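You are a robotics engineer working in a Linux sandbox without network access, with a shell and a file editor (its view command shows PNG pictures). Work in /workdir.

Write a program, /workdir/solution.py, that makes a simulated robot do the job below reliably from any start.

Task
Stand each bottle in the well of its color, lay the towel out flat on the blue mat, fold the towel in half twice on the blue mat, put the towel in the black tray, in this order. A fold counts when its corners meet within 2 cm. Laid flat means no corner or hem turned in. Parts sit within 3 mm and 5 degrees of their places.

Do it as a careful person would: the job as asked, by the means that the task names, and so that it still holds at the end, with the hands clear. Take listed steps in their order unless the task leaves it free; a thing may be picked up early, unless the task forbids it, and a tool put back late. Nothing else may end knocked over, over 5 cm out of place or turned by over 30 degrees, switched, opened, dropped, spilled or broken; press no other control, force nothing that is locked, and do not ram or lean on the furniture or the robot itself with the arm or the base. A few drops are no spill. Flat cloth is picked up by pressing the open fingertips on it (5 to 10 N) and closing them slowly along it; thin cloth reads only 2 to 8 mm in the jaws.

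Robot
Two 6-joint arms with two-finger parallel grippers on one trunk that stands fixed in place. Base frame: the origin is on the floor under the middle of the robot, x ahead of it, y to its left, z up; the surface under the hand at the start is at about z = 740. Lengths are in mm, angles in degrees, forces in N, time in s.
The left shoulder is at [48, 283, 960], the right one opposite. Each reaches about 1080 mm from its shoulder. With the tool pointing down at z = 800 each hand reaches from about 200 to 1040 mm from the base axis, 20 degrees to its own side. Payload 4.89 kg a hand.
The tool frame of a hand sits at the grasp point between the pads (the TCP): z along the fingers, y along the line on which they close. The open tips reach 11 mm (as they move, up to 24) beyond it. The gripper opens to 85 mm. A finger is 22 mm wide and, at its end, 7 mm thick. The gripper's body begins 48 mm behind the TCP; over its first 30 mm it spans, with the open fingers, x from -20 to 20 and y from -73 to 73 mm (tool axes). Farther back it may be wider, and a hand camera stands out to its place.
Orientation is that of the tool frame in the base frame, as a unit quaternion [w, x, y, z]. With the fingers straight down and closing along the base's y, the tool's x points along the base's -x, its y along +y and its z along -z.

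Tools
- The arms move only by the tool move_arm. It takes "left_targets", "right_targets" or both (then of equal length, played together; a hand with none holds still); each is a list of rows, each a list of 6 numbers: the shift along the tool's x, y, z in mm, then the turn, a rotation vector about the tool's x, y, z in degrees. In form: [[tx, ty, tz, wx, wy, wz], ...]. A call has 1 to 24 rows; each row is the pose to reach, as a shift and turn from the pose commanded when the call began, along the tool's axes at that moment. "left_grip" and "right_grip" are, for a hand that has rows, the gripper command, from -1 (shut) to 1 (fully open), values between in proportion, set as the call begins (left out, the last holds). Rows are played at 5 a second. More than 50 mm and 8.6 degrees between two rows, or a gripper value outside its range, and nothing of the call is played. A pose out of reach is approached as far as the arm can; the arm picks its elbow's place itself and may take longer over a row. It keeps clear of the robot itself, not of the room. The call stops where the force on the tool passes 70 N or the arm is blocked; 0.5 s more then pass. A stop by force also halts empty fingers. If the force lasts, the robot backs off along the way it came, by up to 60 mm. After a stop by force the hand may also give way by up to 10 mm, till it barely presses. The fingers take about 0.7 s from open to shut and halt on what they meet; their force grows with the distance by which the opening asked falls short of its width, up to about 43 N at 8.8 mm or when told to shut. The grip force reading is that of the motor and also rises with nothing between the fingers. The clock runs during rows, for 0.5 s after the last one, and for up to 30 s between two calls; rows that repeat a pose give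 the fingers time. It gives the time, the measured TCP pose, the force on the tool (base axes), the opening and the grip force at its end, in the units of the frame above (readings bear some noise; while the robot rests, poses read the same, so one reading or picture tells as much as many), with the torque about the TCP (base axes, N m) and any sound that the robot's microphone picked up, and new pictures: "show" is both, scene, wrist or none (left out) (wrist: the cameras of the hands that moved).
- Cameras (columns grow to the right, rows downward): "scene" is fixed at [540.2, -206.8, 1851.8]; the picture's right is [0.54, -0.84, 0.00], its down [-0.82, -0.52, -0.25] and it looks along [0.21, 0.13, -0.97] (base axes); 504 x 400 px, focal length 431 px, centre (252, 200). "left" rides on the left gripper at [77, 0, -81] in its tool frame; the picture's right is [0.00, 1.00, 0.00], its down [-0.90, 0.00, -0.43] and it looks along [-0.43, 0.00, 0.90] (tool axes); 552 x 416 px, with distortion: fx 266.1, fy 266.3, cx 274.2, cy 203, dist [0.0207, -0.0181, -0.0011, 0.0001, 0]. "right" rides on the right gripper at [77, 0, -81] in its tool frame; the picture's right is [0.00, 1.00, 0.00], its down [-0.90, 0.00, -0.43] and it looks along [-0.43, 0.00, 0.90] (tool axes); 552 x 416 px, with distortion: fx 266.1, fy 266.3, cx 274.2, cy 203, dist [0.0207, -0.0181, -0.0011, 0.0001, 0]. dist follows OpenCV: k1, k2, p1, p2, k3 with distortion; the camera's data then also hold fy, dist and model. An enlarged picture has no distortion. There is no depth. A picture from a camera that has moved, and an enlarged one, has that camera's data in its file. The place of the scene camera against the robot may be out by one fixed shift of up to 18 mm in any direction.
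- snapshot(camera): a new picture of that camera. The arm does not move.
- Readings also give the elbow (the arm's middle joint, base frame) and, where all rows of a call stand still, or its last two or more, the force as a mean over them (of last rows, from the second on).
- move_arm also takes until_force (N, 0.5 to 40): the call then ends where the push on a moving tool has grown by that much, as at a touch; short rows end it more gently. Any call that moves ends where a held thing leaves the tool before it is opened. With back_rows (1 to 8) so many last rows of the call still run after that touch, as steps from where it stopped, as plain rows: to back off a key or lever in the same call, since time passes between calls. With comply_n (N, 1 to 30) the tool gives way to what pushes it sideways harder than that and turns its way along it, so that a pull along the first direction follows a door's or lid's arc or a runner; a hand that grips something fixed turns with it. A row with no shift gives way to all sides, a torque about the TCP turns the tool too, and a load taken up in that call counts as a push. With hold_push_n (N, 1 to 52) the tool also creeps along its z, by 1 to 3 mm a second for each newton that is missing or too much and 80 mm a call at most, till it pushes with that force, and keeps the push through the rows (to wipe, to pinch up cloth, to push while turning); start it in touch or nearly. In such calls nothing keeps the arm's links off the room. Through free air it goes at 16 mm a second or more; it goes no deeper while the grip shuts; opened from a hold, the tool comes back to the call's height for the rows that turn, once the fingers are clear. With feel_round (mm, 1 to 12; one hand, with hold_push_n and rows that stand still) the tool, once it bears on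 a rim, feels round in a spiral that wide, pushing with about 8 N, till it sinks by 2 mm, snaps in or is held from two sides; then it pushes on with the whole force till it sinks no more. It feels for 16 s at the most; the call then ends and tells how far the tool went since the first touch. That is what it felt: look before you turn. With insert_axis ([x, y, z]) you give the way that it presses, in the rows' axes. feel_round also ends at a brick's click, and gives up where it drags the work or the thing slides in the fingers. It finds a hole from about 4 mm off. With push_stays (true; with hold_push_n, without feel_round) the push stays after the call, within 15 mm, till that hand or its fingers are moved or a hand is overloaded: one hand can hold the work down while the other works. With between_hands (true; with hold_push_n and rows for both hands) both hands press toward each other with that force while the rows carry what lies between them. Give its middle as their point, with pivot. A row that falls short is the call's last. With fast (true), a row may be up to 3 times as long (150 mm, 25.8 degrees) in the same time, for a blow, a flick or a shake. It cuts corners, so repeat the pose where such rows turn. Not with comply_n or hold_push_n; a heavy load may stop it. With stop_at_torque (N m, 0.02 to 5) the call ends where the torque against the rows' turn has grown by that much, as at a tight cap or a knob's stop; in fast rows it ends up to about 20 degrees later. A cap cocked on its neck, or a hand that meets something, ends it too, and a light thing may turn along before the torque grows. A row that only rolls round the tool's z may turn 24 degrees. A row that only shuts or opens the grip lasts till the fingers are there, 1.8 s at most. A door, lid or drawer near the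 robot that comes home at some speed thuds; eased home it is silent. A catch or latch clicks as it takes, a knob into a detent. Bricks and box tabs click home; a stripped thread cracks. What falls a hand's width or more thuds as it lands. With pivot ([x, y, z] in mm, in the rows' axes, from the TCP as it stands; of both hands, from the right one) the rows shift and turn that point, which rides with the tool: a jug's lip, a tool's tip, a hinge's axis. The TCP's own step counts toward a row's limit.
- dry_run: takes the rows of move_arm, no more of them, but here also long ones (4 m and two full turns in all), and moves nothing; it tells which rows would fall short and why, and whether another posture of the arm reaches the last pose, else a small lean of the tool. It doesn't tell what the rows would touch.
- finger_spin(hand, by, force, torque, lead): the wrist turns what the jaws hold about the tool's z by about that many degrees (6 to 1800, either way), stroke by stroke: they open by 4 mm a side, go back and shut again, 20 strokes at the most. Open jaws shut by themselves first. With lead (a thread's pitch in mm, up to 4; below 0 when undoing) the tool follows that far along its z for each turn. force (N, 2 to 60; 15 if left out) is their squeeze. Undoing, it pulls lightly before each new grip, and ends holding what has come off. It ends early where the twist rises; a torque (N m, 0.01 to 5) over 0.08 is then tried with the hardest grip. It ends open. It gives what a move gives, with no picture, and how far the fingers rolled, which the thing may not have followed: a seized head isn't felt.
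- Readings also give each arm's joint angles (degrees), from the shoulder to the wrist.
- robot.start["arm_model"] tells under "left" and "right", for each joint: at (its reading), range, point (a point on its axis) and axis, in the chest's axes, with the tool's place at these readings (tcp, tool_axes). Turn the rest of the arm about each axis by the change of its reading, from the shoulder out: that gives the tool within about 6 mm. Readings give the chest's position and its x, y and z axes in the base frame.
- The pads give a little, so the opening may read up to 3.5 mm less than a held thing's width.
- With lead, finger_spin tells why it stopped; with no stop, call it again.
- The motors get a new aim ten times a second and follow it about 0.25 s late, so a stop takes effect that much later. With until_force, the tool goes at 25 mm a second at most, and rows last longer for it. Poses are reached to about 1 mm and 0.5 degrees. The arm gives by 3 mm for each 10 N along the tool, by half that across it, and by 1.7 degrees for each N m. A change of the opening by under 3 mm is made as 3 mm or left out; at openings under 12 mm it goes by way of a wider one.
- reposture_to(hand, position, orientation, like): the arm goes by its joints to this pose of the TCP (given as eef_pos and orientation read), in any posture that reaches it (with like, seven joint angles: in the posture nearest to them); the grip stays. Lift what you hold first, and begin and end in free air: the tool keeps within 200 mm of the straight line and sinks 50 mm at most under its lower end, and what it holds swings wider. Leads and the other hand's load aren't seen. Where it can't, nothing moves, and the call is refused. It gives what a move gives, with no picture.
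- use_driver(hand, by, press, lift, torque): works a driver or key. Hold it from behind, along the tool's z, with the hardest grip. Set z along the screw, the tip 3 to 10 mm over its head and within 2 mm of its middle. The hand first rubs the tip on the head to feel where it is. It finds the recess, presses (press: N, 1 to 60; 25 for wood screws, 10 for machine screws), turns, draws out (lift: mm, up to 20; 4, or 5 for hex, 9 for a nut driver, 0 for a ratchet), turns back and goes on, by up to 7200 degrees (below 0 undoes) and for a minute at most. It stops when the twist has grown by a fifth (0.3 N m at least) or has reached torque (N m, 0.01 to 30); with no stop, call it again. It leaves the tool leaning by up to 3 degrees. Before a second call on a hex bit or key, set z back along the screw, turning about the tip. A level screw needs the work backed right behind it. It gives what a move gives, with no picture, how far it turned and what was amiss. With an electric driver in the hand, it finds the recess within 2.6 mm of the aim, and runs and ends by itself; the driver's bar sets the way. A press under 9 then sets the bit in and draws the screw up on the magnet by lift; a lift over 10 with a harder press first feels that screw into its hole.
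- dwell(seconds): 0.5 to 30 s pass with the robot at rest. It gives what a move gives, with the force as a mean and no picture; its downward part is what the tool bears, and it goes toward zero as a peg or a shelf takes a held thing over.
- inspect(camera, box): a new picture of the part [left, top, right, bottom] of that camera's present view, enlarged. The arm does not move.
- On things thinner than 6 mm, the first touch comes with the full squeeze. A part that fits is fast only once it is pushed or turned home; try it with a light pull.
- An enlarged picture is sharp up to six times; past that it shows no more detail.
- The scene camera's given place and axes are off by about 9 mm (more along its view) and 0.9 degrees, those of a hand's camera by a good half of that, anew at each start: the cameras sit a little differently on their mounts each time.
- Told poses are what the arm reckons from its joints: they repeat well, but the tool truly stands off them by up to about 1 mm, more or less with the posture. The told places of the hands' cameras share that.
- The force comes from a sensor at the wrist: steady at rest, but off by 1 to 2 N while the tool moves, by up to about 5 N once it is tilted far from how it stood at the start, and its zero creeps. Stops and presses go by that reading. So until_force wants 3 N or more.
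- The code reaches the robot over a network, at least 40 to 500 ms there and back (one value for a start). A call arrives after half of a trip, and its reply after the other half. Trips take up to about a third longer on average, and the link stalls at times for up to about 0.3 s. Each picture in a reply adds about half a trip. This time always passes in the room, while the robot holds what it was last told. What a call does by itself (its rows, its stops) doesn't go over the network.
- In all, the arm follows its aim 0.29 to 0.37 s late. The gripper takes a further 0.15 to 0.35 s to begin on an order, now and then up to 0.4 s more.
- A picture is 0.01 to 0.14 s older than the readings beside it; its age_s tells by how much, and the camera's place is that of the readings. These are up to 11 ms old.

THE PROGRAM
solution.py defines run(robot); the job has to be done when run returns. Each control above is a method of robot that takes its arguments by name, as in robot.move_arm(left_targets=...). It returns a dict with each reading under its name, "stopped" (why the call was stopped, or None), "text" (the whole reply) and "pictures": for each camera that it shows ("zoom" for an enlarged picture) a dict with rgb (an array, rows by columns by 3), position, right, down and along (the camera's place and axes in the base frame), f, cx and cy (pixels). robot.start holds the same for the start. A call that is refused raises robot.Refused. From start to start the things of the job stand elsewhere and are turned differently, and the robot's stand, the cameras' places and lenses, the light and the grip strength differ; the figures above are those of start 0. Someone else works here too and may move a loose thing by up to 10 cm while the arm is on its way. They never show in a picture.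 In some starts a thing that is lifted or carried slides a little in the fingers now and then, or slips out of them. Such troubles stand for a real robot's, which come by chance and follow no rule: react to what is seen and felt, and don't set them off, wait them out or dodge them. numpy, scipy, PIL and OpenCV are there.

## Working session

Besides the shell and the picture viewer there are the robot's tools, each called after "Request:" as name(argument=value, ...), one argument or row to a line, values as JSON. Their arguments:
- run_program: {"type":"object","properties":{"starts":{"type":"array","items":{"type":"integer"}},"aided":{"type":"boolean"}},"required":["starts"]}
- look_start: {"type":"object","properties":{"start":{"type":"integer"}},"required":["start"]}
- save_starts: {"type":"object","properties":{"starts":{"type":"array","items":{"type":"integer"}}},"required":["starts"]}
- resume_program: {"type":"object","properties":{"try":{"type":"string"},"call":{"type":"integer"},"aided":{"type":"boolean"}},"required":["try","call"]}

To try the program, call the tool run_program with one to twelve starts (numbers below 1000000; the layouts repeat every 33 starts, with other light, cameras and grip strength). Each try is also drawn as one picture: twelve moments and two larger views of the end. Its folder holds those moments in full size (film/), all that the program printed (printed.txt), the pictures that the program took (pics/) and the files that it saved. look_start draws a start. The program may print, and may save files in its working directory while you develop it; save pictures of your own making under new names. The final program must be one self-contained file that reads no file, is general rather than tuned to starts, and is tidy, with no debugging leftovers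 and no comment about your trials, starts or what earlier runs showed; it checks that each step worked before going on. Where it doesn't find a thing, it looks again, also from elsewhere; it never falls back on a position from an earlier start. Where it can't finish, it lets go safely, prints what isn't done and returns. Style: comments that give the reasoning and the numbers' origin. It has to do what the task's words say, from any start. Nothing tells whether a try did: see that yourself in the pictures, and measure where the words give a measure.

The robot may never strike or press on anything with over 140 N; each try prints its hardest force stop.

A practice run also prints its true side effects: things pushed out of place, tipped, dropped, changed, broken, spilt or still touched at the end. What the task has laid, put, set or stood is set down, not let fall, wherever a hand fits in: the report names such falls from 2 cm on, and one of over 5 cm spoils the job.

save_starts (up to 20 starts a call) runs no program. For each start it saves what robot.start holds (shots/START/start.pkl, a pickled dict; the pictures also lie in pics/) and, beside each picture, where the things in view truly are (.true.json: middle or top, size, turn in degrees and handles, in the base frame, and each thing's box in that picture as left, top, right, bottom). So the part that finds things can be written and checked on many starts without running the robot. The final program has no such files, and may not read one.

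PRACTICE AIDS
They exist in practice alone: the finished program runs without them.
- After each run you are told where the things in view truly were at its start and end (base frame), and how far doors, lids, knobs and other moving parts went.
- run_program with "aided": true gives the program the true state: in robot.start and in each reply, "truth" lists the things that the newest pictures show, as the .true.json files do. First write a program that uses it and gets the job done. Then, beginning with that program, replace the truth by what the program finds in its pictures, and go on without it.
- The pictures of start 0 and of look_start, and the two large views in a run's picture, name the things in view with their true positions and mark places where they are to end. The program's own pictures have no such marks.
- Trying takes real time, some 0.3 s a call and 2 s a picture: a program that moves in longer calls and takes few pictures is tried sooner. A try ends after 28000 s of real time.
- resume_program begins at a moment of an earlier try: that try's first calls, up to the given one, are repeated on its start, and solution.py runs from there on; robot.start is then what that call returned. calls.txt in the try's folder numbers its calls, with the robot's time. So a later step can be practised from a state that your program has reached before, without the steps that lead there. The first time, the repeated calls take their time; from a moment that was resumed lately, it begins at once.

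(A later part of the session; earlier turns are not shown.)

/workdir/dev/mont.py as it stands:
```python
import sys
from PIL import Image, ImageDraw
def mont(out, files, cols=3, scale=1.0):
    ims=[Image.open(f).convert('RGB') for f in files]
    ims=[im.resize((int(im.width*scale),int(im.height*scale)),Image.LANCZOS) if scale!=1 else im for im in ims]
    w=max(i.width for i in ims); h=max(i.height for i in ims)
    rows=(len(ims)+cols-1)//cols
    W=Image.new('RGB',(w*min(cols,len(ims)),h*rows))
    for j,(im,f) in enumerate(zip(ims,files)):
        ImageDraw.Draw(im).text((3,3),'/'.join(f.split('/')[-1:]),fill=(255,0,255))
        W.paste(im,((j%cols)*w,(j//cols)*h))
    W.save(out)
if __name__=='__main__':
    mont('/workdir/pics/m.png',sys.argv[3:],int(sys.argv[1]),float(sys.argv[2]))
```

```bash
cd /workdir; cat dev/parts/30_bottle_vision.py; cat dev/xp.py; cat dev/build.py dev/mk.sh dev/show.sh
```

```text
# ---------------------------------------------------------------- finding bottles

# A bottle's radius at heights above its bottom, measured in pictures: body, shoulder, cap, nozzle.
BOTTLE_RADIUS, BOTTLE_HEIGHT = 17.0, 112.0
BOTTLE_PROFILE = ((0, 68, 80, 92, 95, 112), (17, 17, 11, 11, 5, 2.5))


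class Bottle(NamedTuple):
    color: int
    foot: np.ndarray    # middle of its bottom
    axis: np.ndarray

    @property
    def upright(self):
        return self.axis[2] > 0.9

    def point(self, height):
        return self.foot + self.axis * height

    def distance(self, points):
        """Roughly how far points are outside the bottle."""
        height = (points - self.foot) @ self.axis
        inside = np.clip(height, 0, BOTTLE_HEIGHT)
        radial = np.linalg.norm(points - self.point(height[..., None]), axis=-1) - np.interp(inside, *BOTTLE_PROFILE)
        return np.where(height == inside, radial, np.hypot(np.maximum(radial, 0), height - inside))


def facing(view, feet, axes):
    """Unit vectors across the bottles: toward the camera, and sideways."""
    toward = view.position - feet
    toward = unit(toward - axes * (toward * axes).sum(-1, keepdims=True))
    return toward, np.cross(axes, toward)


def bottle_scores(view, color, feet, axes, sunk=False):
    """How well a bottle at each place explains the picture, from 0 to 1. Of one that is `sunk`
    in a well only the top counts, as the rest is hidden and its own color lies all round it."""
    toward, side = facing(view, feet, axes)

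    def labels(spots):      # height, radius, angle from the side that faces the camera
        h, r, (c, s) = spots[:, 0:1], spots[:, 1:2], polar(spots[:, 2]).T[..., None]
        return view.label_at(feet[:, None] + h * axes[:, None] + r * (c * toward[:, None] + s * side[:, None]))

    body = labels(np.r_[grid([60] if sunk else [8, 25, 42, 60], [16], [-40, 0, 40]), grid([71], [15], [-45, 0, 45])]) == color
    cap = labels(np.r_[grid([87], [10], [-40, 0, 40]), grid([93, 104], [0], [0])]) == WHITE
    if sunk:
        return body.mean(1) * cap.mean(1)
    beside = labels(np.r_[grid([10, 35, 60], [24], [-90, 90]), grid([-9], [21], [-25, 25])]) != color
    beside_cap = labels(grid([108], [15], [-90, 90])) != WHITE
    return body.mean(1) * (0.4 + 0.6 * cap.mean(1)) * (0.3 + 0.6 * beside.mean(1) + 0.1 * beside_cap.mean(1))


def bottle_edges(view, bottle):
    """Outline of a bottle for this camera: points, outward normals, tangents and classes inside."""
    toward, side = facing(view, bottle.foot, bottle.axis)
    offset = view.position - bottle.foot
    graze = np.degrees(np.arccos(min(BOTTLE_RADIUS / max(offset @ toward, 1), 1)))
    flanks = grid(np.arange(6, 64, 4), [BOTTLE_RADIUS], [-graze, graze])
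    bottom = grid([0.5], [16.3], np.arange(-60, 61, 8))
    collar = grid([80.5], [11], np.arange(-60, 61, 12))
    crown = grid([92], [11], [105, 115, 125, 135, -105, -115, -125, -135])
    spots = np.r_[flanks, bottom, collar, crown]
    c, s = polar(spots[:, 2]).T[..., None]
    radial = c * toward + s * side
    points = bottle.point(spots[:, 0:1]) + spots[:, 1:2] * radial
    tangents = np.cross(bottle.axis, radial)
    tangents[:len(flanks)] = bottle.axis
    # The normals are set square to the line of sight, so that a millimetre is one on the picture too.
    normals = unit(np.cross(tangents, points - view.position))
    normals *= np.sign((normals * radial).sum(1, keepdims=True))
    inner = np.repeat([bottle.color, WHITE], [len(flanks) + len(bottom), len(collar) + len(crown)])
    return points, normals, inner


def fit_bottle(view, bottle, shifts, turn_axis=None, pivot=None):
    """Moves the bottle along the directions `shifts`, and turns it about `turn_axis` through
    `pivot`, till its outline fits. Returns it with the share of the outline that was found."""
    size = view.pixel_size(bottle.point(50))
    for reach in np.maximum([7, 5, 3.5, 3], 4 * size):
        points, normals, inner = bottle_edges(view, bottle)
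        offsets, clear, _ = view.find_edges(points, normals, inner, reach)
        if clear.sum() < 10:
            return bottle, 0.0
        motions = [np.broadcast_to(shift, points.shape) for shift in shifts]
        if turn_axis is not None:
            motions.append(np.cross(turn_axis, points - pivot) * np.radians(1))
        effect = np.stack([(motion * normals).sum(1) for motion in motions], 1)[clear]
        step = least_squares(lambda x: np.r_[effect @ x - offsets[clear], 0.1 * x], np.zeros(len(motions)),
                             loss="soft_l1", f_scale=size / 2).x
        foot, axis = bottle.foot, bottle.axis
        if turn_axis is not None:
            turn = rotation(turn_axis * step[-1])
            foot, axis = pivot + turn @ (foot - pivot), turn @ axis
        bottle = Bottle(bottle.color, foot + step[:len(shifts)] @ np.array(shifts), axis)
    return bottle, float((clear & (np.abs(offsets) < 1.5)).mean())


def find_bottle(view, color, places, lying=False):
    """The bottle of this color, standing or lying at one of these points of the surface, and its score."""
    if lying:
        middles = places + UP * BOTTLE_RADIUS
        middles = middles[view.label_at(middles) == color]
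        middles = middles[::len(middles) // 600 + 1]
        directions = at_height(polar(np.arange(0, 360, 10)), 0.0)
        axes = np.tile(directions, (len(middles), 1))
        feet = np.repeat(middles, len(directions), axis=0) - axes * 34
    else:
        feet = places[np.isin(view.label_at(places + UP * 20), (color, WHITE))]
        axes = np.broadcast_to(UP, feet.shape)
    if not len(feet):
        return None, 0.0
    scores = bottle_scores(view, color, feet, axes)
    best = scores.argmax()
    bottle = Bottle(color, feet[best], axes[best])
    turn = (UP, bottle.point(34)) if lying else ()
    bottle, outline = fit_bottle(view, bottle, np.eye(3)[:2], *turn)
    score = max(scores[best], bottle_scores(view, color, bottle.foot[None], bottle.axis[None])[0])
    return bottle, score * min(1.0, 0.6 + outline)
# helpers for experiments (appended after the dev build)
def resume(robot, s):
    d = _pickle.load(open(f"/workdir/runs/008_start{s}/bench.pkl", "rb"))
    robot.start.setdefault("arm_model", d["arm_model"])
    body = Body(robot); bench = Bench(body)
    body.fixes = d["fixes"]; bench.poses = d["poses"]; bench.bottles = {c: Bottle(*b) for c, b in d["bottles"].items()}
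    return body, bench

def tw(body, note=""):
    for t in body.state.get("truth") or []:
        if t["name"] == "towel":
            log("TRUTH", note, np.array(t["own_corners"]).astype(int).tolist(), t["lies_open"], t["top_z"])
            return np.array(t["own_corners"]), np.array(t["centre"])
    log("TRUTH none", note)
    return None, None

def scene(body, note="", box=None):
    body.state = dict(body.state); r = body.robot.snapshot(camera="scene")
    body.state["truth"] = r.get("truth"); body.state["pictures"] = r["pictures"]
    c = tw(body, note)
    if box is not None:
        body.close_up(body.view("scene"), at_height(grid(box[:2], box[2:]), TABLE_Z))
    return c

def tip_reach(width):
    return float(np.interp(width, [0, 30, 45, 85], [25, 24, 22.5, 11]))

def xpinch(body, bench, spots, width=45.0, steps=(30, 15, 0), push=7.0):
    """spots: hand -> (xy, yaw, tilt)"""
    down = {h: Pose(at_height(xy, bench.surface_z(np.asarray(xy))), tool_axes(yaw, tilt)) for h, (xy, yaw, tilt) in spots.items()}
    down = {h: p.shifted(-p.axes[:, 2] * tip_reach(width)) for h, p in down.items()}
    bench.travel({h: p.shifted(UP * 40) for h, p in down.items()}, height=880.0, widths=dict.fromkeys(spots, width))
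    body.move({h: p.shifted(UP * 5) for h, p in down.items()}, step=20)
    body.stay(list(spots), rows=4, hold_push_n=push, show="wrist")
    for w in steps:
        body.stay(list(spots), rows=1, hold_push_n=push, widths=dict.fromkeys(spots, w), show="wrist" if w == 0 else None)

def unpinch(body, hands, steps=(14, 28, 42, 56), push=4.0):
    body.stay(hands, rows=3, hold_push_n=push)
    for w in steps:
        body.stay(hands, rows=1, hold_push_n=push, widths=dict.fromkeys(hands, w))
    body.move({k: body.pose(k).shifted(UP * 70) for k in hands}, step=20, rest=1, show="wrist")
P = lambda *p: np.array(p, float)

def wipe(body, bench, strokes, push=4.0, width=0.0):
    """strokes: hand -> (xy, shift, yaw)"""
    down = {h: body.arms[h].leaning(at_height(xy, MAT_Z + 26), yaw, 15) for h, (xy, sh, yaw) in strokes.items()}
    bench.travel({h: p.shifted(UP * 25) for h, p in down.items()}, height=850.0, widths=dict.fromkeys(strokes, width))
    body.move({h: p.shifted(UP * 3) for h, p in down.items()}, step=20)
    body.stay(list(strokes), rows=3, hold_push_n=push)
    body.move({h: body.pose(h).shifted(at_height(sh, 0.0)) for h, (xy, sh, yaw) in strokes.items()}, step=6, hold_push_n=push)
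    body.move({h: body.pose(h).shifted(UP * 50) for h in strokes}, step=25)
def hinged(p, shift, deg, toward):
    axis = at_height(-left_of(polar(toward)), 0.0)
    R_ = rotation(axis * deg)
    tip = p.point + 20 * p.axes[:, 2]
    return Pose(tip + shift + R_ @ (p.point - tip), R_ @ p.axes)
import glob,sys,re
def source(dev):
    s=''
    for f in sorted(glob.glob('/workdir/dev/parts/*.py')):
        t=open(f).read()
        if '_dev' in f and not dev: continue
        s+=t.rstrip('\n')+'\n\n\n'
    if not dev: s=''.join(l for l in s.splitlines(True) if '#DEV' not in l)
    s=re.sub(r'\n{4,}','\n\n\n',s)
    return s.rstrip('\n')+'\n'
if __name__=='__main__':
    mode=sys.argv[1]
    s=source(mode!='final')
    if len(sys.argv)>2: s+='\n\n'+open(sys.argv[2]).read()
    compile(s,'solution.py','exec')
    open('/workdir/solution.py','w').write(s); open('/workdir/dev/sol.py','w').write(source(True))
#!/bin/bash
cd /workdir/dev; cat xp.py $1 > /tmp/runner.py; python3 build.py dev /tmp/runner.py
#!/bin/bash
# show.sh nzoom nleft nright
cd /workdir; date; d=$(ls -d runs/* | tail -1); echo $d; grep -v '^  view' $d/log.txt | sed -e 's/ e\[[^]]*\]//g' -e "s/'left_grip.*}/}/; s/'right_grip.*}/}/; s/'hold_push_n'/hp/" | cut -c1-200
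python3 dev/mont.py 3 1 $(ls $d/pics/*zoom.png | tail -$1) $(ls $d/pics/*left.png | tail -$2) $(ls $d/pics/*right.png | tail -$3)
```

```bash
cd /workdir; cat dev/parts/50_bottles.py
```

```text
# ---------------------------------------------------------------- step 1: the bottles

class BottleSorter:
    """Stands each bottle in its well. The right hand fills the caddy; a bottle that it cannot
    take there in one go (too far off, or lying) is first stood on a free spot of the mat."""

    GRIP_HEIGHT = 72.0      # the pads then hold the body's top 18 mm, and the nozzle clears the palm
    GRIP_HEIGHT_LYING = 52.0
    APPROACH_WIDTH = 52.0   # 9 mm of room on either side of the bottle
    RELEASE_WIDTH = 44.0    # enough to let go between the bottles in the caddy
    ROOM = 4.0              # least gap between the hand and anything else

    def __init__(self, bench):
        self.bench, self.body = bench, bench.body

    def run(self):
        """Takes the bottles in the order of the instruction card. Returns the colors left over."""
        tries = dict.fromkeys(COLOR_NAMES, 0)
        while True:
            waiting = [color for color in COLOR_NAMES if not self.is_home(color)]
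            open_ones = [color for color in waiting if tries[color] < 7]
            if not open_ones:
                return waiting
            color = min(open_ones, key=lambda c: tries[c] // 3)     # a hard one waits for more room
            tries[color] += 1
            log("== bottle", COLOR_NAMES[color], tries[color])  #DEV
            if color not in self.bench.bottles or not self.advance(self.bench.bottles[color]):
                self.bench.recount_bottles()

    def is_home(self, color):
        return color in self.bench.bottles and self.bench.in_well(self.bench.bottles[color])

    # ---- planning

    def room(self, hand, pose, width, color):
        """Gap round the hand at this pose; negative if it does not fit or cannot get there."""
        arm = self.body.arms[hand]
        if not (arm.reaches(pose) and arm.reaches(self.hover(pose))):
            return -1.0
        points = pose.point + hand_points(width) @ pose.axes.T
        if points[:, 2].min() < MAT_Z + 1:
            return -1.0
        return self.bench.clearance(points, skip=color)

    @staticmethod
    def hover(pose):
        """80 mm back, where the fingertips are above the nozzles and the camera sees the bottle."""
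        return pose.shifted(35 * UP - 45 * pose.axes[:, 2])

    def grasp_pose(self, bottle, yaw, tilt):
        """The fingers always close level and across the bottle; the hand leans about that line."""
        if bottle.upright:
            return Pose(bottle.point(self.GRIP_HEIGHT), tool_axes(yaw, tilt))
        axes = tool_axes(heading(bottle.axis) + yaw, tilt, heading(-bottle.axis))
        return Pose(bottle.point(self.GRIP_HEIGHT_LYING) - 14 * axes[:, 2], axes)

    def grasps(self, bottle):
        """The ways to take a bottle, best first: hand, yaw and tilt."""
        if bottle.upright:
            ways = grid(np.arange(0, 360, 10), [0, 15, -15, 25, -25, 35, -35, 45, -45])
        else:       # leaning toward its bottom, so that a quarter turn stands it up
            ways = grid([0, 180], [30, 38, 45, 52, 60])
        found = []
        for hand in HANDS:
            for yaw, tilt in ways:
                pose = self.grasp_pose(bottle, yaw, tilt)
                room = self.room(hand, pose, self.APPROACH_WIDTH, bottle.color)
                if room > self.ROOM:
                    lean = abs(tilt) if bottle.upright else abs(tilt - 45)
                    roll = abs(self.body.arms[hand].posture(pose)[3])
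                    found.append((lean + 20 * (hand == "left") + 3 * max(0, 14 - room) + 0.04 * roll, hand, yaw, tilt))
        return [way[1:] for way in sorted(found)]

    def standing_pose(self, hand, grasp, bottle, foot):
        """The best pose in which the hand stands the bottle, as held in `grasp`, on `foot`; or None."""
        upright = rotation(turn_between(bottle.axis, UP))
        best, best_cost = None, np.inf
        for turn in np.arange(-180, 180, 5):
            matrix = rotation(UP * turn) @ upright
            pose = Pose(foot + matrix @ (grasp.point - bottle.foot), matrix @ grasp.axes)
            room = self.room(hand, pose, self.RELEASE_WIDTH, bottle.color)
            if room > 1:
                rolls = [self.body.arms[hand].coordinates(p)[6] for p in (grasp, pose)]
                cost = 6 * max(0, 12 - room) + 0.05 * abs(rolls[1] - rolls[0])
                if cost < best_cost:
                    best, best_cost = pose, cost
        return best

    def free_spots(self, bottle):
        """Spots on the mat, nearest first, from which the right hand can take a bottle straight down."""
        spots = at_height(placed(grid(around(140, 35), around(175, 35)), self.bench.poses["mat"]), MAT_Z)
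        spots = [spot for spot in spots if self.bench.clearance(spot[None] + UP * 20, bottle.color) > 55
                 and self.body.arms["right"].reaches(Pose(spot + UP * 150, tool_axes(0)), spare=40)]
        return sorted(spots, key=lambda spot: dist(spot, bottle.foot))

    def plan(self, bottle):
        """Hand, yaw, tilt and the spot on the mat to take it to (None: straight to its well)."""
        ways = self.grasps(bottle)
        for hand, yaw, tilt in ways[:12]:
            grasp = self.grasp_pose(bottle, yaw, tilt)
            if hand == "right" and bottle.upright and abs(tilt) <= 15 \
                    and self.standing_pose(hand, grasp, bottle, self.bench.well(bottle.color)):
                return hand, yaw, tilt, None
        for hand, yaw, tilt in ways[:6]:
            for spot in self.free_spots(bottle)[:25]:
                if self.standing_pose(hand, self.grasp_pose(bottle, yaw, tilt), bottle, spot):
                    return hand, yaw, tilt, spot
        return None

    # ---- doing

    def advance(self, bottle):
        """One pick and place. False if afterwards it is not known where the bottle is."""
        plan = self.plan(bottle)
        log("plan", plan)  #DEV
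        if plan is None:
            return False
        hand, yaw, tilt, spot = plan
        self.bench.park([other for other in HANDS if other != hand])
        self.bench.travel({hand: self.hover(self.grasp_pose(bottle, yaw, tilt))}, height=900.0,
                          widths={hand: self.APPROACH_WIDTH}, rest=2, show="wrist")
        seen = self.look_again(self.body.view(hand), bottle)
        if seen is None:
            return False
        grasp = self.grasp_pose(seen, yaw, tilt)
        if dist(seen.foot, bottle.foot) > 10 or self.room(hand, grasp, self.APPROACH_WIDTH, seen.color) < 1:
            return True     # things have moved: plan anew
        held = self.take(hand, seen, grasp)
        return held is not None and self.stand(hand, held, spot)

    def look_again(self, view, bottle):
        """Measures the bottle from near by, and notes where its neighbours are now."""
        bench = self.bench
        places = bench.free_places(bottle.foot, 200)
        for color, other in list(bench.bottles.items()):
            if color != bottle.color and other.upright and not bench.in_well(other):
                found, score = find_bottle(view, color, places)
                if score > 0.8:
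                    bench.bottles[color] = found
        for reach, least in ((12, 0.45), (130, 0.7)):
            found, score = find_bottle(view, bottle.color, bench.free_places(bottle.foot, reach), not bottle.upright)
            log("seen", found, score, truth(self.body, COLOR_NAMES[bottle.color] + " sq"))  #DEV
            if score > least:
                bench.bottles[bottle.color] = found
                return found
        return None

    def holds(self, hand):
        """The pads give, so a 34 mm body reads 30.5 to 34 mm."""
        return 28 < self.body.width(hand) < 38

    def take(self, hand, bottle, grasp):
        """Grips the bottle. Returns it in the tool's frame, or None with the hand clear again."""
        body = self.body
        if not body.move({hand: [self.hover(grasp), grasp]}, step=20, rest=1):
            body.settle(hand, grasp, within=1.0)
            body.stay([hand], widths={hand: 20.0})
        if not self.holds(hand):
            self.let_go(hand, self.APPROACH_WIDTH)
            return None
        point, axes = body.pose(hand)
        centred = np.array([1.0, 0.0, 1.0])     # the closing fingers centre it between them
        return Bottle(bottle.color, (bottle.foot - point) @ axes * centred, unit(bottle.axis @ axes * centred))

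    def let_go(self, hand, width, **options):
        self.body.stay([hand], widths={hand: width})
        self.body.move({hand: self.hover(self.body.pose(hand))}, step=25, **options)

    def carried(self, hand, held):
        point, axes = self.body.pose(hand)
        return Bottle(held.color, point + axes @ held.foot, axes @ held.axis)

    def check_hold(self, hand, held, view):
        """Measures how the bottle sits between the pads now: it may have slid or swung there."""
        point, axes = self.body.pose(hand)
        before = self.carried(hand, held)
        slides, swings = grid(np.arange(-6, 25, 3), np.arange(-24, 25, 3)).T
        turns = Rotation.from_rotvec(swings[:, None] * axes[:, 1], degrees=True)
        feet = point + turns.apply(before.point(-slides[:, None]) - point)
        directions = turns.apply(before.axis)
        scores = bottle_scores(view, held.color, feet, directions) - 0.003 * (np.abs(slides) + np.abs(swings))
        guess = Bottle(held.color, feet[scores.argmax()], directions[scores.argmax()])
        fits = [fit_bottle(view, start, [start.axis], axes[:, 1], point) for start in (before, guess)]
        bottle, outline = max(fits, key=lambda fit: fit[1])
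        now = Bottle(held.color, (bottle.foot - point) @ axes, bottle.axis @ axes)
        log("in hand", held.foot, held.axis * 57.3, "->", now.foot, now.axis * 57.3, [f[1] for f in fits], truth(self.body, COLOR_NAMES[held.color] + " sq"))  #DEV
        return now if outline > 0.4 and dist(now.foot, held.foot) > 2.0 else held

    def stand(self, hand, held, spot):
        """Carries the bottle to its well, or to `spot`, and stands it there."""
        body, bench, color = self.body, self.bench, held.color
        bench.bottles.pop(color)
        rim = CADDY_Z if spot is None else MAT_Z
        for _ in range(4):
            target = bench.well(color) if spot is None else spot
            pose = self.standing_pose(hand, body.pose(hand), self.carried(hand, held), target)
            if pose is None:
                break
            above = pose.shifted(UP * (rim + 30 - target[2]))
            high = dist(body.pose(hand).point[:2], above.point[:2]) > 12
            bench.travel({hand: above}, height=Bench.TRAVEL_Z if high else 0.0, rest=2, show="wrist")
            if not self.holds(hand):
                return False
            view = body.view(hand)
            held = self.check_hold(hand, held, view)
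            if spot is None:
                if not bench.check_caddy(view):
                    break
                target = bench.well(color)
            if dist(self.carried(hand, held).foot[:2], target[:2]) < 12:
                if self.lower(hand, held, target, rim):
                    return self.release(hand, held, target)
                if not self.holds(hand):
                    return False
        return spot is None and self.put_back(hand, held)

    def put_back(self, hand, held):
        """The well was not to be had: stands the bottle on the mat, and finds the caddy anew."""
        bottle = self.carried(hand, held)
        for spot in self.free_spots(bottle):
            if self.standing_pose(hand, self.body.pose(hand), bottle, spot):
                self.bench.bottles[held.color] = bottle
                done = self.stand(hand, held, spot)
                old = self.bench.poses["caddy"]
                self.bench.find("caddy")
                new, self.bench.poses["caddy"] = self.bench.poses["caddy"], old
                self.bench.move_caddy(new)
                return done
        return False

    def lower(self, hand, held, target, rim):
        """Lowers the bottle till it stands on `target`. False, and lifted again, if it sticks."""
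        body = self.body
        bottle, grasp = self.carried(hand, held), body.pose(hand)
        upright = rotation(turn_between(bottle.axis, UP))
        final = Pose(target + upright @ (grasp.point - bottle.foot), upright @ grasp.axes)
        entry = final.shifted(UP * (rim + 5 - target[2]))
        body.move({hand: [entry.shifted(UP * 12), entry]}, step=12, rest=1)
        body.settle(hand, entry)
        body.move({hand: final.shifted(-6 * UP)}, step=4, until_force=5.0)

        def height():
            return self.carried(hand, held).foot[2] - target[2]

        if height() > 8 and rim > target[2] and self.holds(hand):
            # It sits on the rim: feel round for the well, then go on down.
            body.stay([hand], hold_push_n=10.0, feel_round=4.0, insert_axis=[float(c) for c in -held.axis])
            if height() < rim - target[2] - 3:
                body.move({hand: body.pose(hand).shifted(-(height() + 6) * UP)}, step=4, until_force=6.0)
        log("lowered to", self.carried(hand, held).foot, truth(self.body, COLOR_NAMES[held.color] + " sq"))  #DEV
        if height() < 8 and self.holds(hand):
            return True
        body.move({hand: body.pose(hand).raised_to(entry.point[2] + 25)}, step=15)
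        return False

    def release(self, hand, held, target):
        """Lets go, and looks whether the bottle stands where it should."""
        self.let_go(hand, self.RELEASE_WIDTH, rest=2, show="wrist")
        view = self.body.view(hand)
        bottle = Bottle(held.color, target, UP)
        feet = target + at_height(grid(*[around(3, 1.5)] * 2), 0.0)
        score = bottle_scores(view, held.color, feet, np.broadcast_to(UP, feet.shape), sunk=True).max()
        log("released", score, target, truth(self.body, COLOR_NAMES[held.color] + " sq"))  #DEV
        if score > 0.5:
            self.bench.bottles[held.color] = bottle
        return score > 0.5
```

```bash
cd /workdir; ls runs | tr '\n' ' '; ls shots/0 shots/0/pics; cat shots/0/pics/*scene.true.json | head -c 3500; python3 dev/mont.py 4 0.9 $(for i in 0 1 2 3 4 5 6 7 8 9 10 11; do ls shots/$i/pics/*scene.png; done)
```

```text
002_start1 003_start0 004_start0 005_start0 005_start1 005_start15 005_start16 005_start6 005_start7 006_start0 007_start0 008_start0 008_start1 008_start10 008_start14 008_start15 008_start16 008_start18 008_start19 008_start2 008_start3 008_start7 008_start8 009_start0 010_start0 011_start0 012_start0 013_start0 014_start0 015_start0 016_start0 017_start0 018_start0 019_start0 020_start0 021_start0 shots/0:
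pics
start.pkl

shots/0/pics:
000_left.json
000_left.png
000_left.true.json
000_right.json
000_right.png
000_right.true.json
000_scene.json
000_scene.png
000_scene.true.json
{"time_s": 0.0, "things": [{"name": "color wheel caddy", "centre": [679.0, -420.0, 758.0], "size": [170.0, 156.0, 36.0], "yaw": 174.0, "tilt": 0, "foot_top_z": [740.0, 776.0], "box": [320, 257, 400, 355]}, {"name": "white squeeze bottle", "centre": [763.0, 25.0, 798.0], "size": [34.0, 34.0, 112.0], "yaw": 161.0, "tilt": 0, "foot_top_z": [742.0, 854.0], "box": [210, 171, 226, 191]}, {"name": "red squeeze bottle", "centre": [891.0, -103.0, 798.0], "size": [34.0, 34.0, 112.0], "yaw": -124.0, "tilt": 0, "foot_top_z": [742.0, 854.0], "box": [279, 155, 294, 176]}, {"name": "orange squeeze bottle", "centre": [690.0, -121.0, 798.0], "size": [34.0, 34.0, 112.0], "yaw": 110.0, "tilt": 0, "foot_top_z": [742.0, 854.0], "box": [244, 226, 258, 244]}, {"name": "yellow squeeze bottle", "centre": [929.0, 96.0, 798.0], "size": [34.0, 34.0, 112.0], "yaw": 71.0, "tilt": 0, "foot_top_z": [742.0, 854.0], "box": [223, 103, 237, 128]}, {"name": "green squeeze bottle", "centre": [799.0, 85.0, 798.0], "size": [34.0, 34.0, 112.0], "yaw": 108.0, "tilt": 0, "foot_top_z": [742.0, 854.0], "box": [199, 147, 214, 169]}, {"name": "blue squeeze bottle", "centre": [785.0, -202.0, 798.0], "size": [34.0, 34.0, 112.0], "yaw": -51.0, "tilt": 0, "foot_top_z": [742.0, 854.0], "box": [290, 211, 306, 229]}, {"name": "purple squeeze bottle", "centre": [769.0, -78.0, 798.0], "size": [34.0, 34.0, 112.0], "yaw": 33.0, "tilt": 0, "foot_top_z": [742.0, 854.0], "box": [246, 190, 260, 210]}, {"name": "towel", "centre": [829.0, 377.0, 761.0], "corners": [[841.0, 284.0, 741.0], [929.0, 346.0, 754.0], [822.0, 484.0, 764.0], [686.0, 426.0, 741.0]], "top_z":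 804.0, "own_corners": [[791.0, 335.0, 741.0], [929.0, 346.0, 754.0], [869.0, 404.0, 753.0], [686.0, 426.0, 741.0]], "lies_open": 0.27, "box": [81, 70, 158, 133]}, {"name": "blue mat", "top": [815.0, -15.0, 742.0], "size": [450.0, 380.0], "yaw": -90.0}, {"name": "linen tray", "top": [910.0, -429.0, 744.0], "size": [244.0, 194.0], "yaw": -101.0}]}
```

View /workdir/pics/m.png

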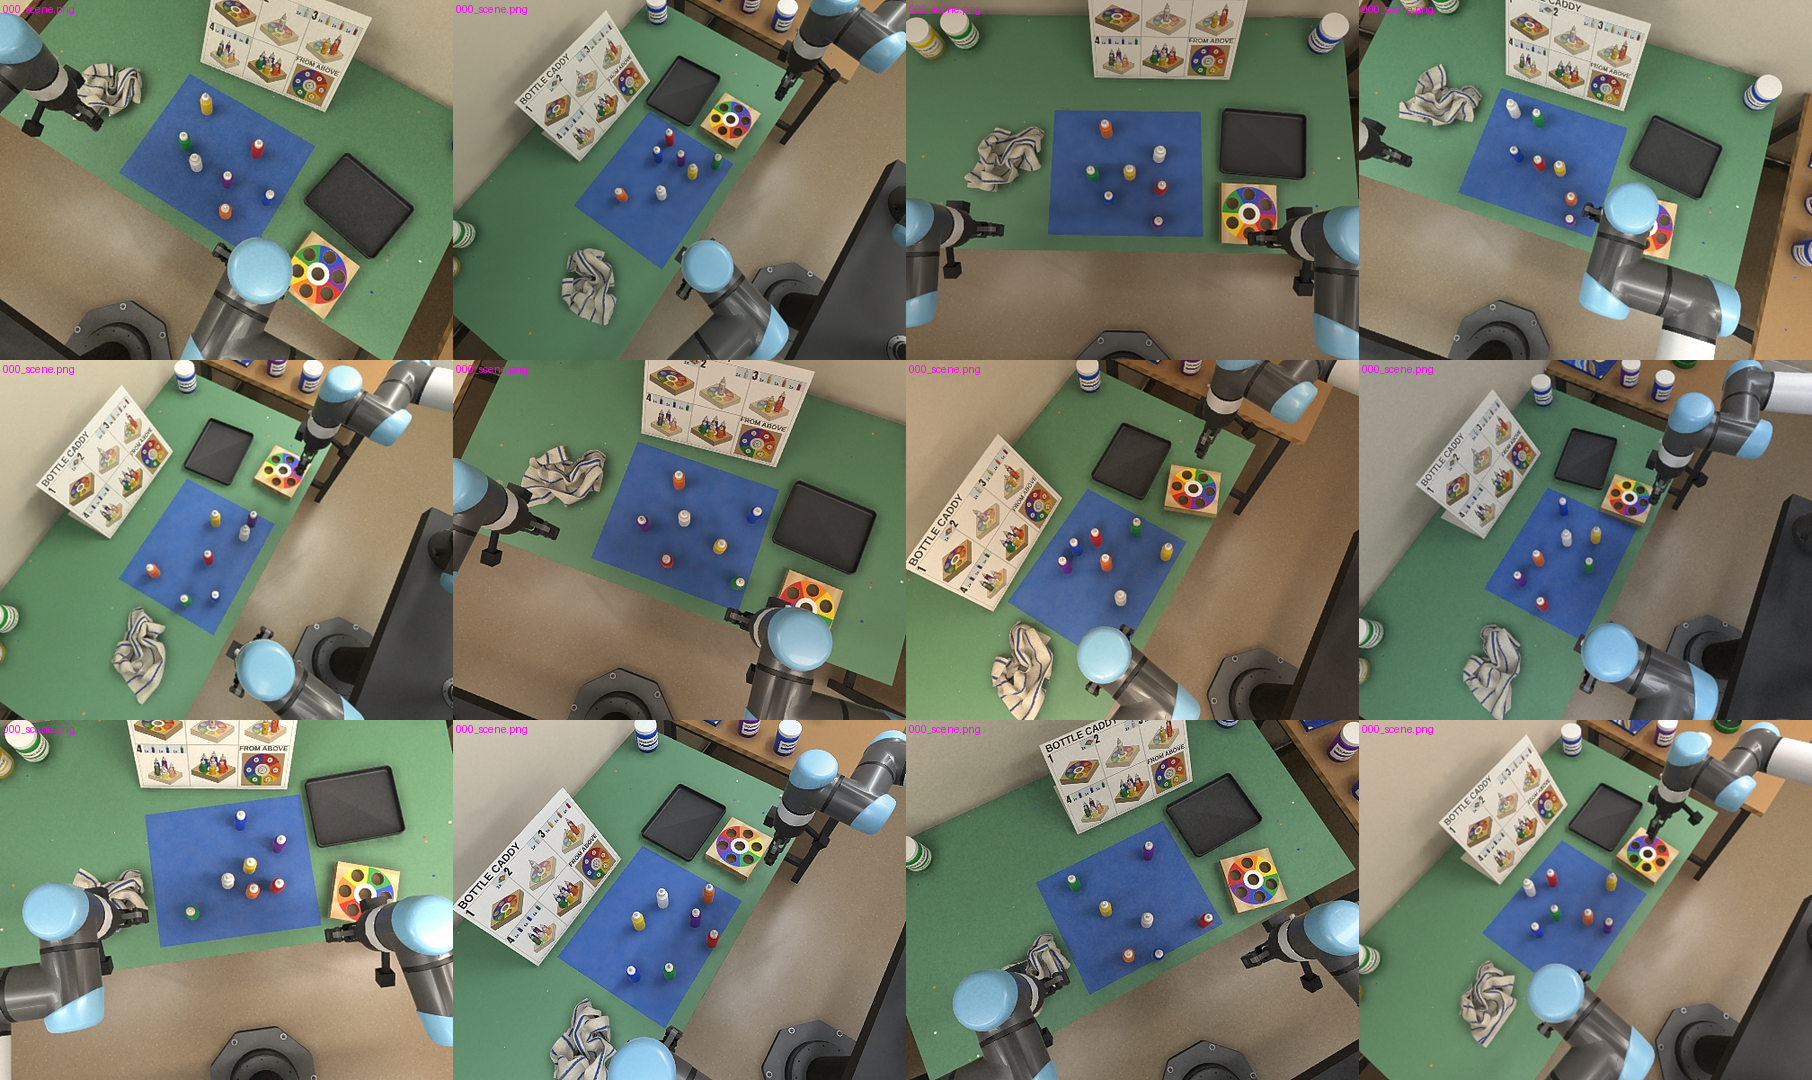

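```bash
cd /workdir; for d in runs/009* runs/01[0-9]*; do echo $d $(ls $d/pics | grep -c png) $(ls $d/pics/*zoom.png 2>/dev/null | xargs -n1 basename | tr '\n' ' '); done; python3 dev/mont.py 4 0.9 $(ls runs/010*/pics/*zoom.png | tail -2) $(ls runs/011*/pics/*zoom.png | tail -2) $(ls runs/013*/pics/*zoom.png | tail -2) $(ls runs/014*/pics/*zoom.png | tail -1)  $(ls runs/015*/pics/*zoom.png | tail -2) $(ls runs/019*/pics/*zoom.png | tail -2)
```

```text
runs/009_start0 8 112_zoom.png
runs/010_start0 18 113_zoom.png 124_zoom.png 128_zoom.png 131_zoom.png 136_zoom.png
runs/011_start0 12 129_zoom.png 132_zoom.png 135_zoom.png 140_zoom.png
runs/012_start0 11 148_zoom.png 151_zoom.png 154_zoom.png 159_zoom.png
runs/013_start0 7 156_zoom.png 165_zoom.png
runs/014_start0 16 168_zoom.png 177_zoom.png 187_zoom.png 190_zoom.png 195_zoom.png
runs/015_start0 11 190_zoom.png 193_zoom.png 198_zoom.png
runs/016_start0 11 208_zoom.png 214_zoom.png
runs/017_start0 10
runs/018_start0 17 180_zoom.png 195_zoom.png 204_zoom.png 210_zoom.png
runs/019_start0 11 213_zoom.png 219_zoom.pngbasename: missing operand
Try 'basename --help' for more information.
```

View /workdir/pics/m.png

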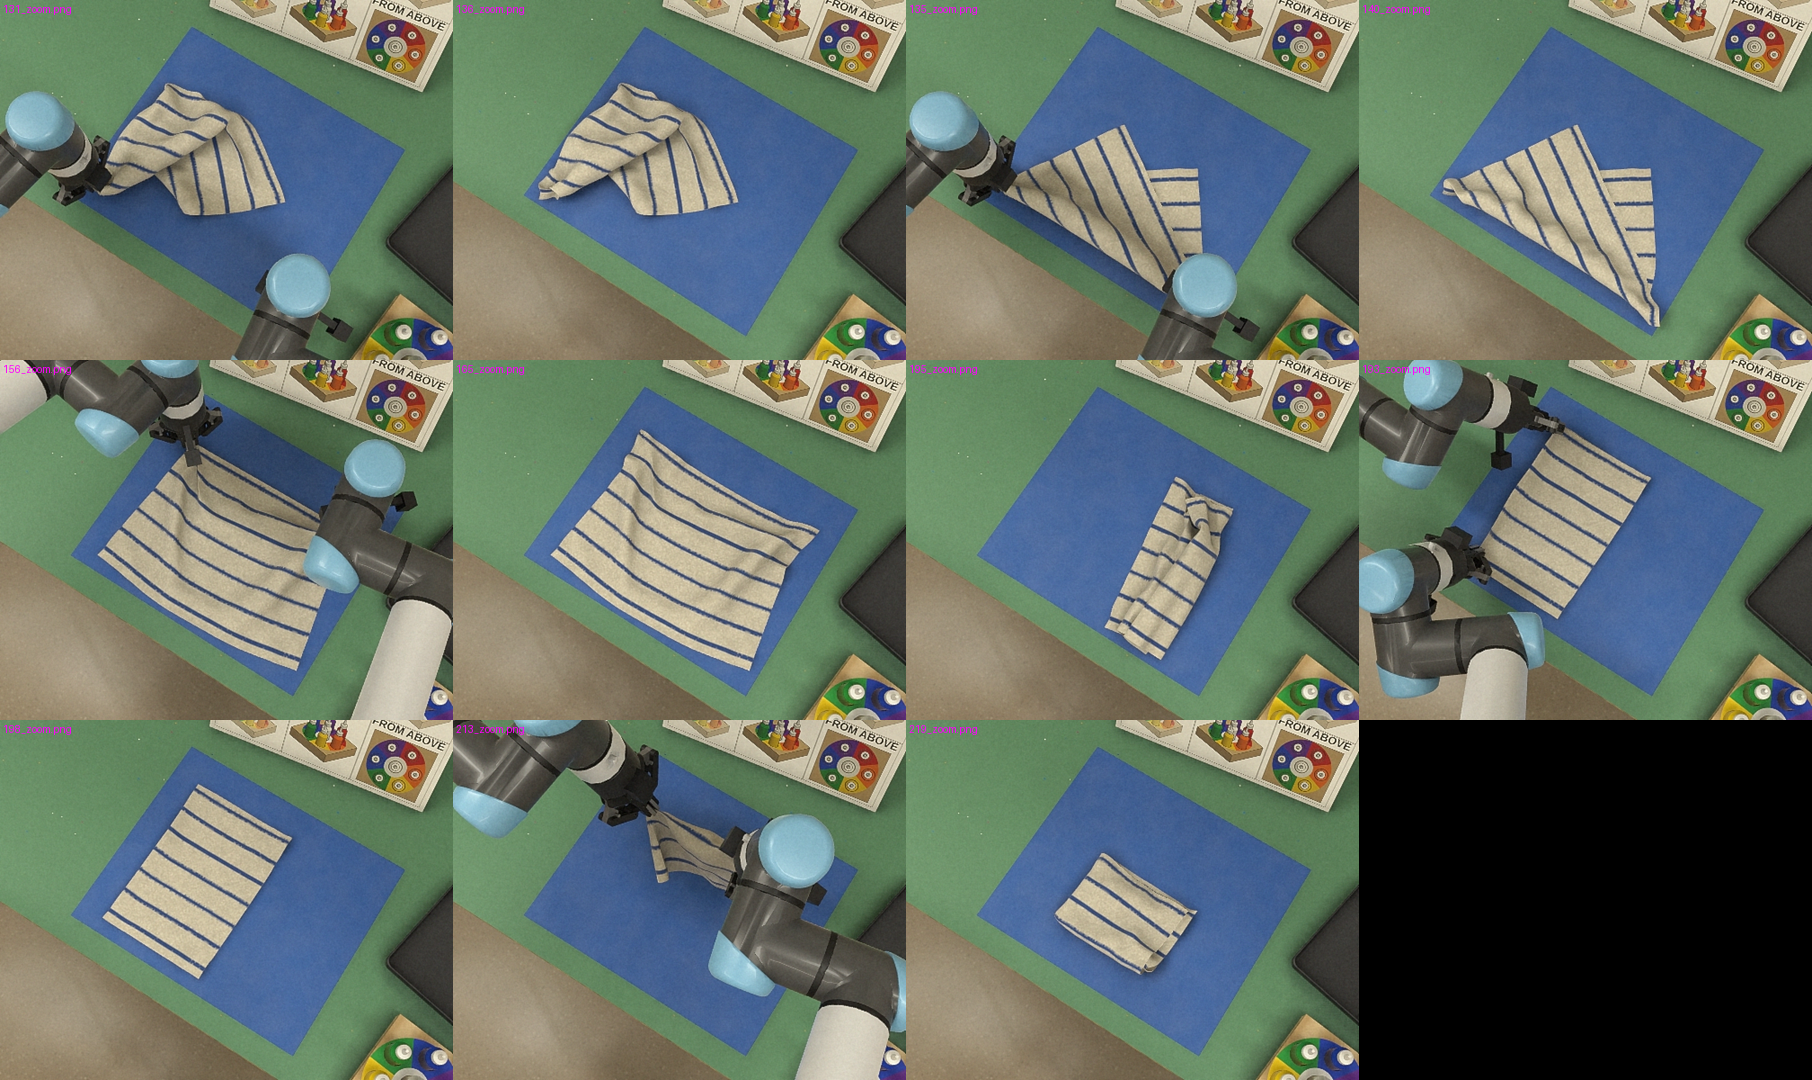

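```bash
cd /workdir; ls runs/019*/pics/*.png runs/016*/pics/*.png | xargs -n1 basename | tr '\n' ' '; python3 dev/mont.py 3 1.1 $(ls runs/019*/pics/*right.png | tail -4) $(ls runs/019*/pics/*left.png | tail -2); cat dev/r1.py | head -50
```

```text
201_left.png 201_right.png 204_left.png 204_right.png 207_scene.png 208_zoom.png 211_left.png 211_right.png 213_scene.png 214_zoom.png 215_right.png 202_right.png 203_scene.png 206_left.png 206_right.png 209_left.png 209_right.png 212_scene.png 213_zoom.png 218_scene.png 219_zoom.png 220_right.png def run(robot):
    body, bench = resume(robot, 0)
    mx, my, _ = bench.poses["mat"]
    c, mid = scene(body, "flat")
    for trial, (share, width, steps, push) in enumerate(((0.5, 60, (50, 38, 25, 12, 0), 8.0), (0.22, 60, (30, 0), 8.0), (0.78, 75, (60, 45, 30, 15, 0), 8.0))):
        spots = {"left": (c[3] + (c[2] - c[3]) * share + [0, -14, 0])[:2], "right": (c[0] + (c[1] - c[0]) * share + [0, 14, 0])[:2]}
        down = {h: Pose(at_height(xy, MAT_Z), tool_axes(-90 * SIDE[h], 15)) for h, xy in spots.items()}
        down = {h: p.shifted(-p.axes[:, 2] * (tip_reach(width) + 1.5)) for h, p in down.items()}
        bench.travel({h: p.shifted(UP * 7) for h, p in down.items()}, height=820.0, widths=dict.fromkeys(HANDS, width))
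        body.stay(HANDS, rows=6, hold_push_n=push, show="wrist")
        for h in HANDS: body.view(h)
        for w in steps:
            body.stay(HANDS, rows=1, hold_push_n=push, widths=dict.fromkeys(HANDS, w), show="wrist" if w == 0 else None)
        for h in HANDS: body.view(h)
        scene(body, "FT")
        for w in (20, 40, width):
            body.stay(HANDS, rows=2, hold_push_n=push, widths=dict.fromkeys(HANDS, w))
        body.move({h: body.pose(h).shifted(UP * 20) for h in HANDS})
        scene(body, "FT")
```

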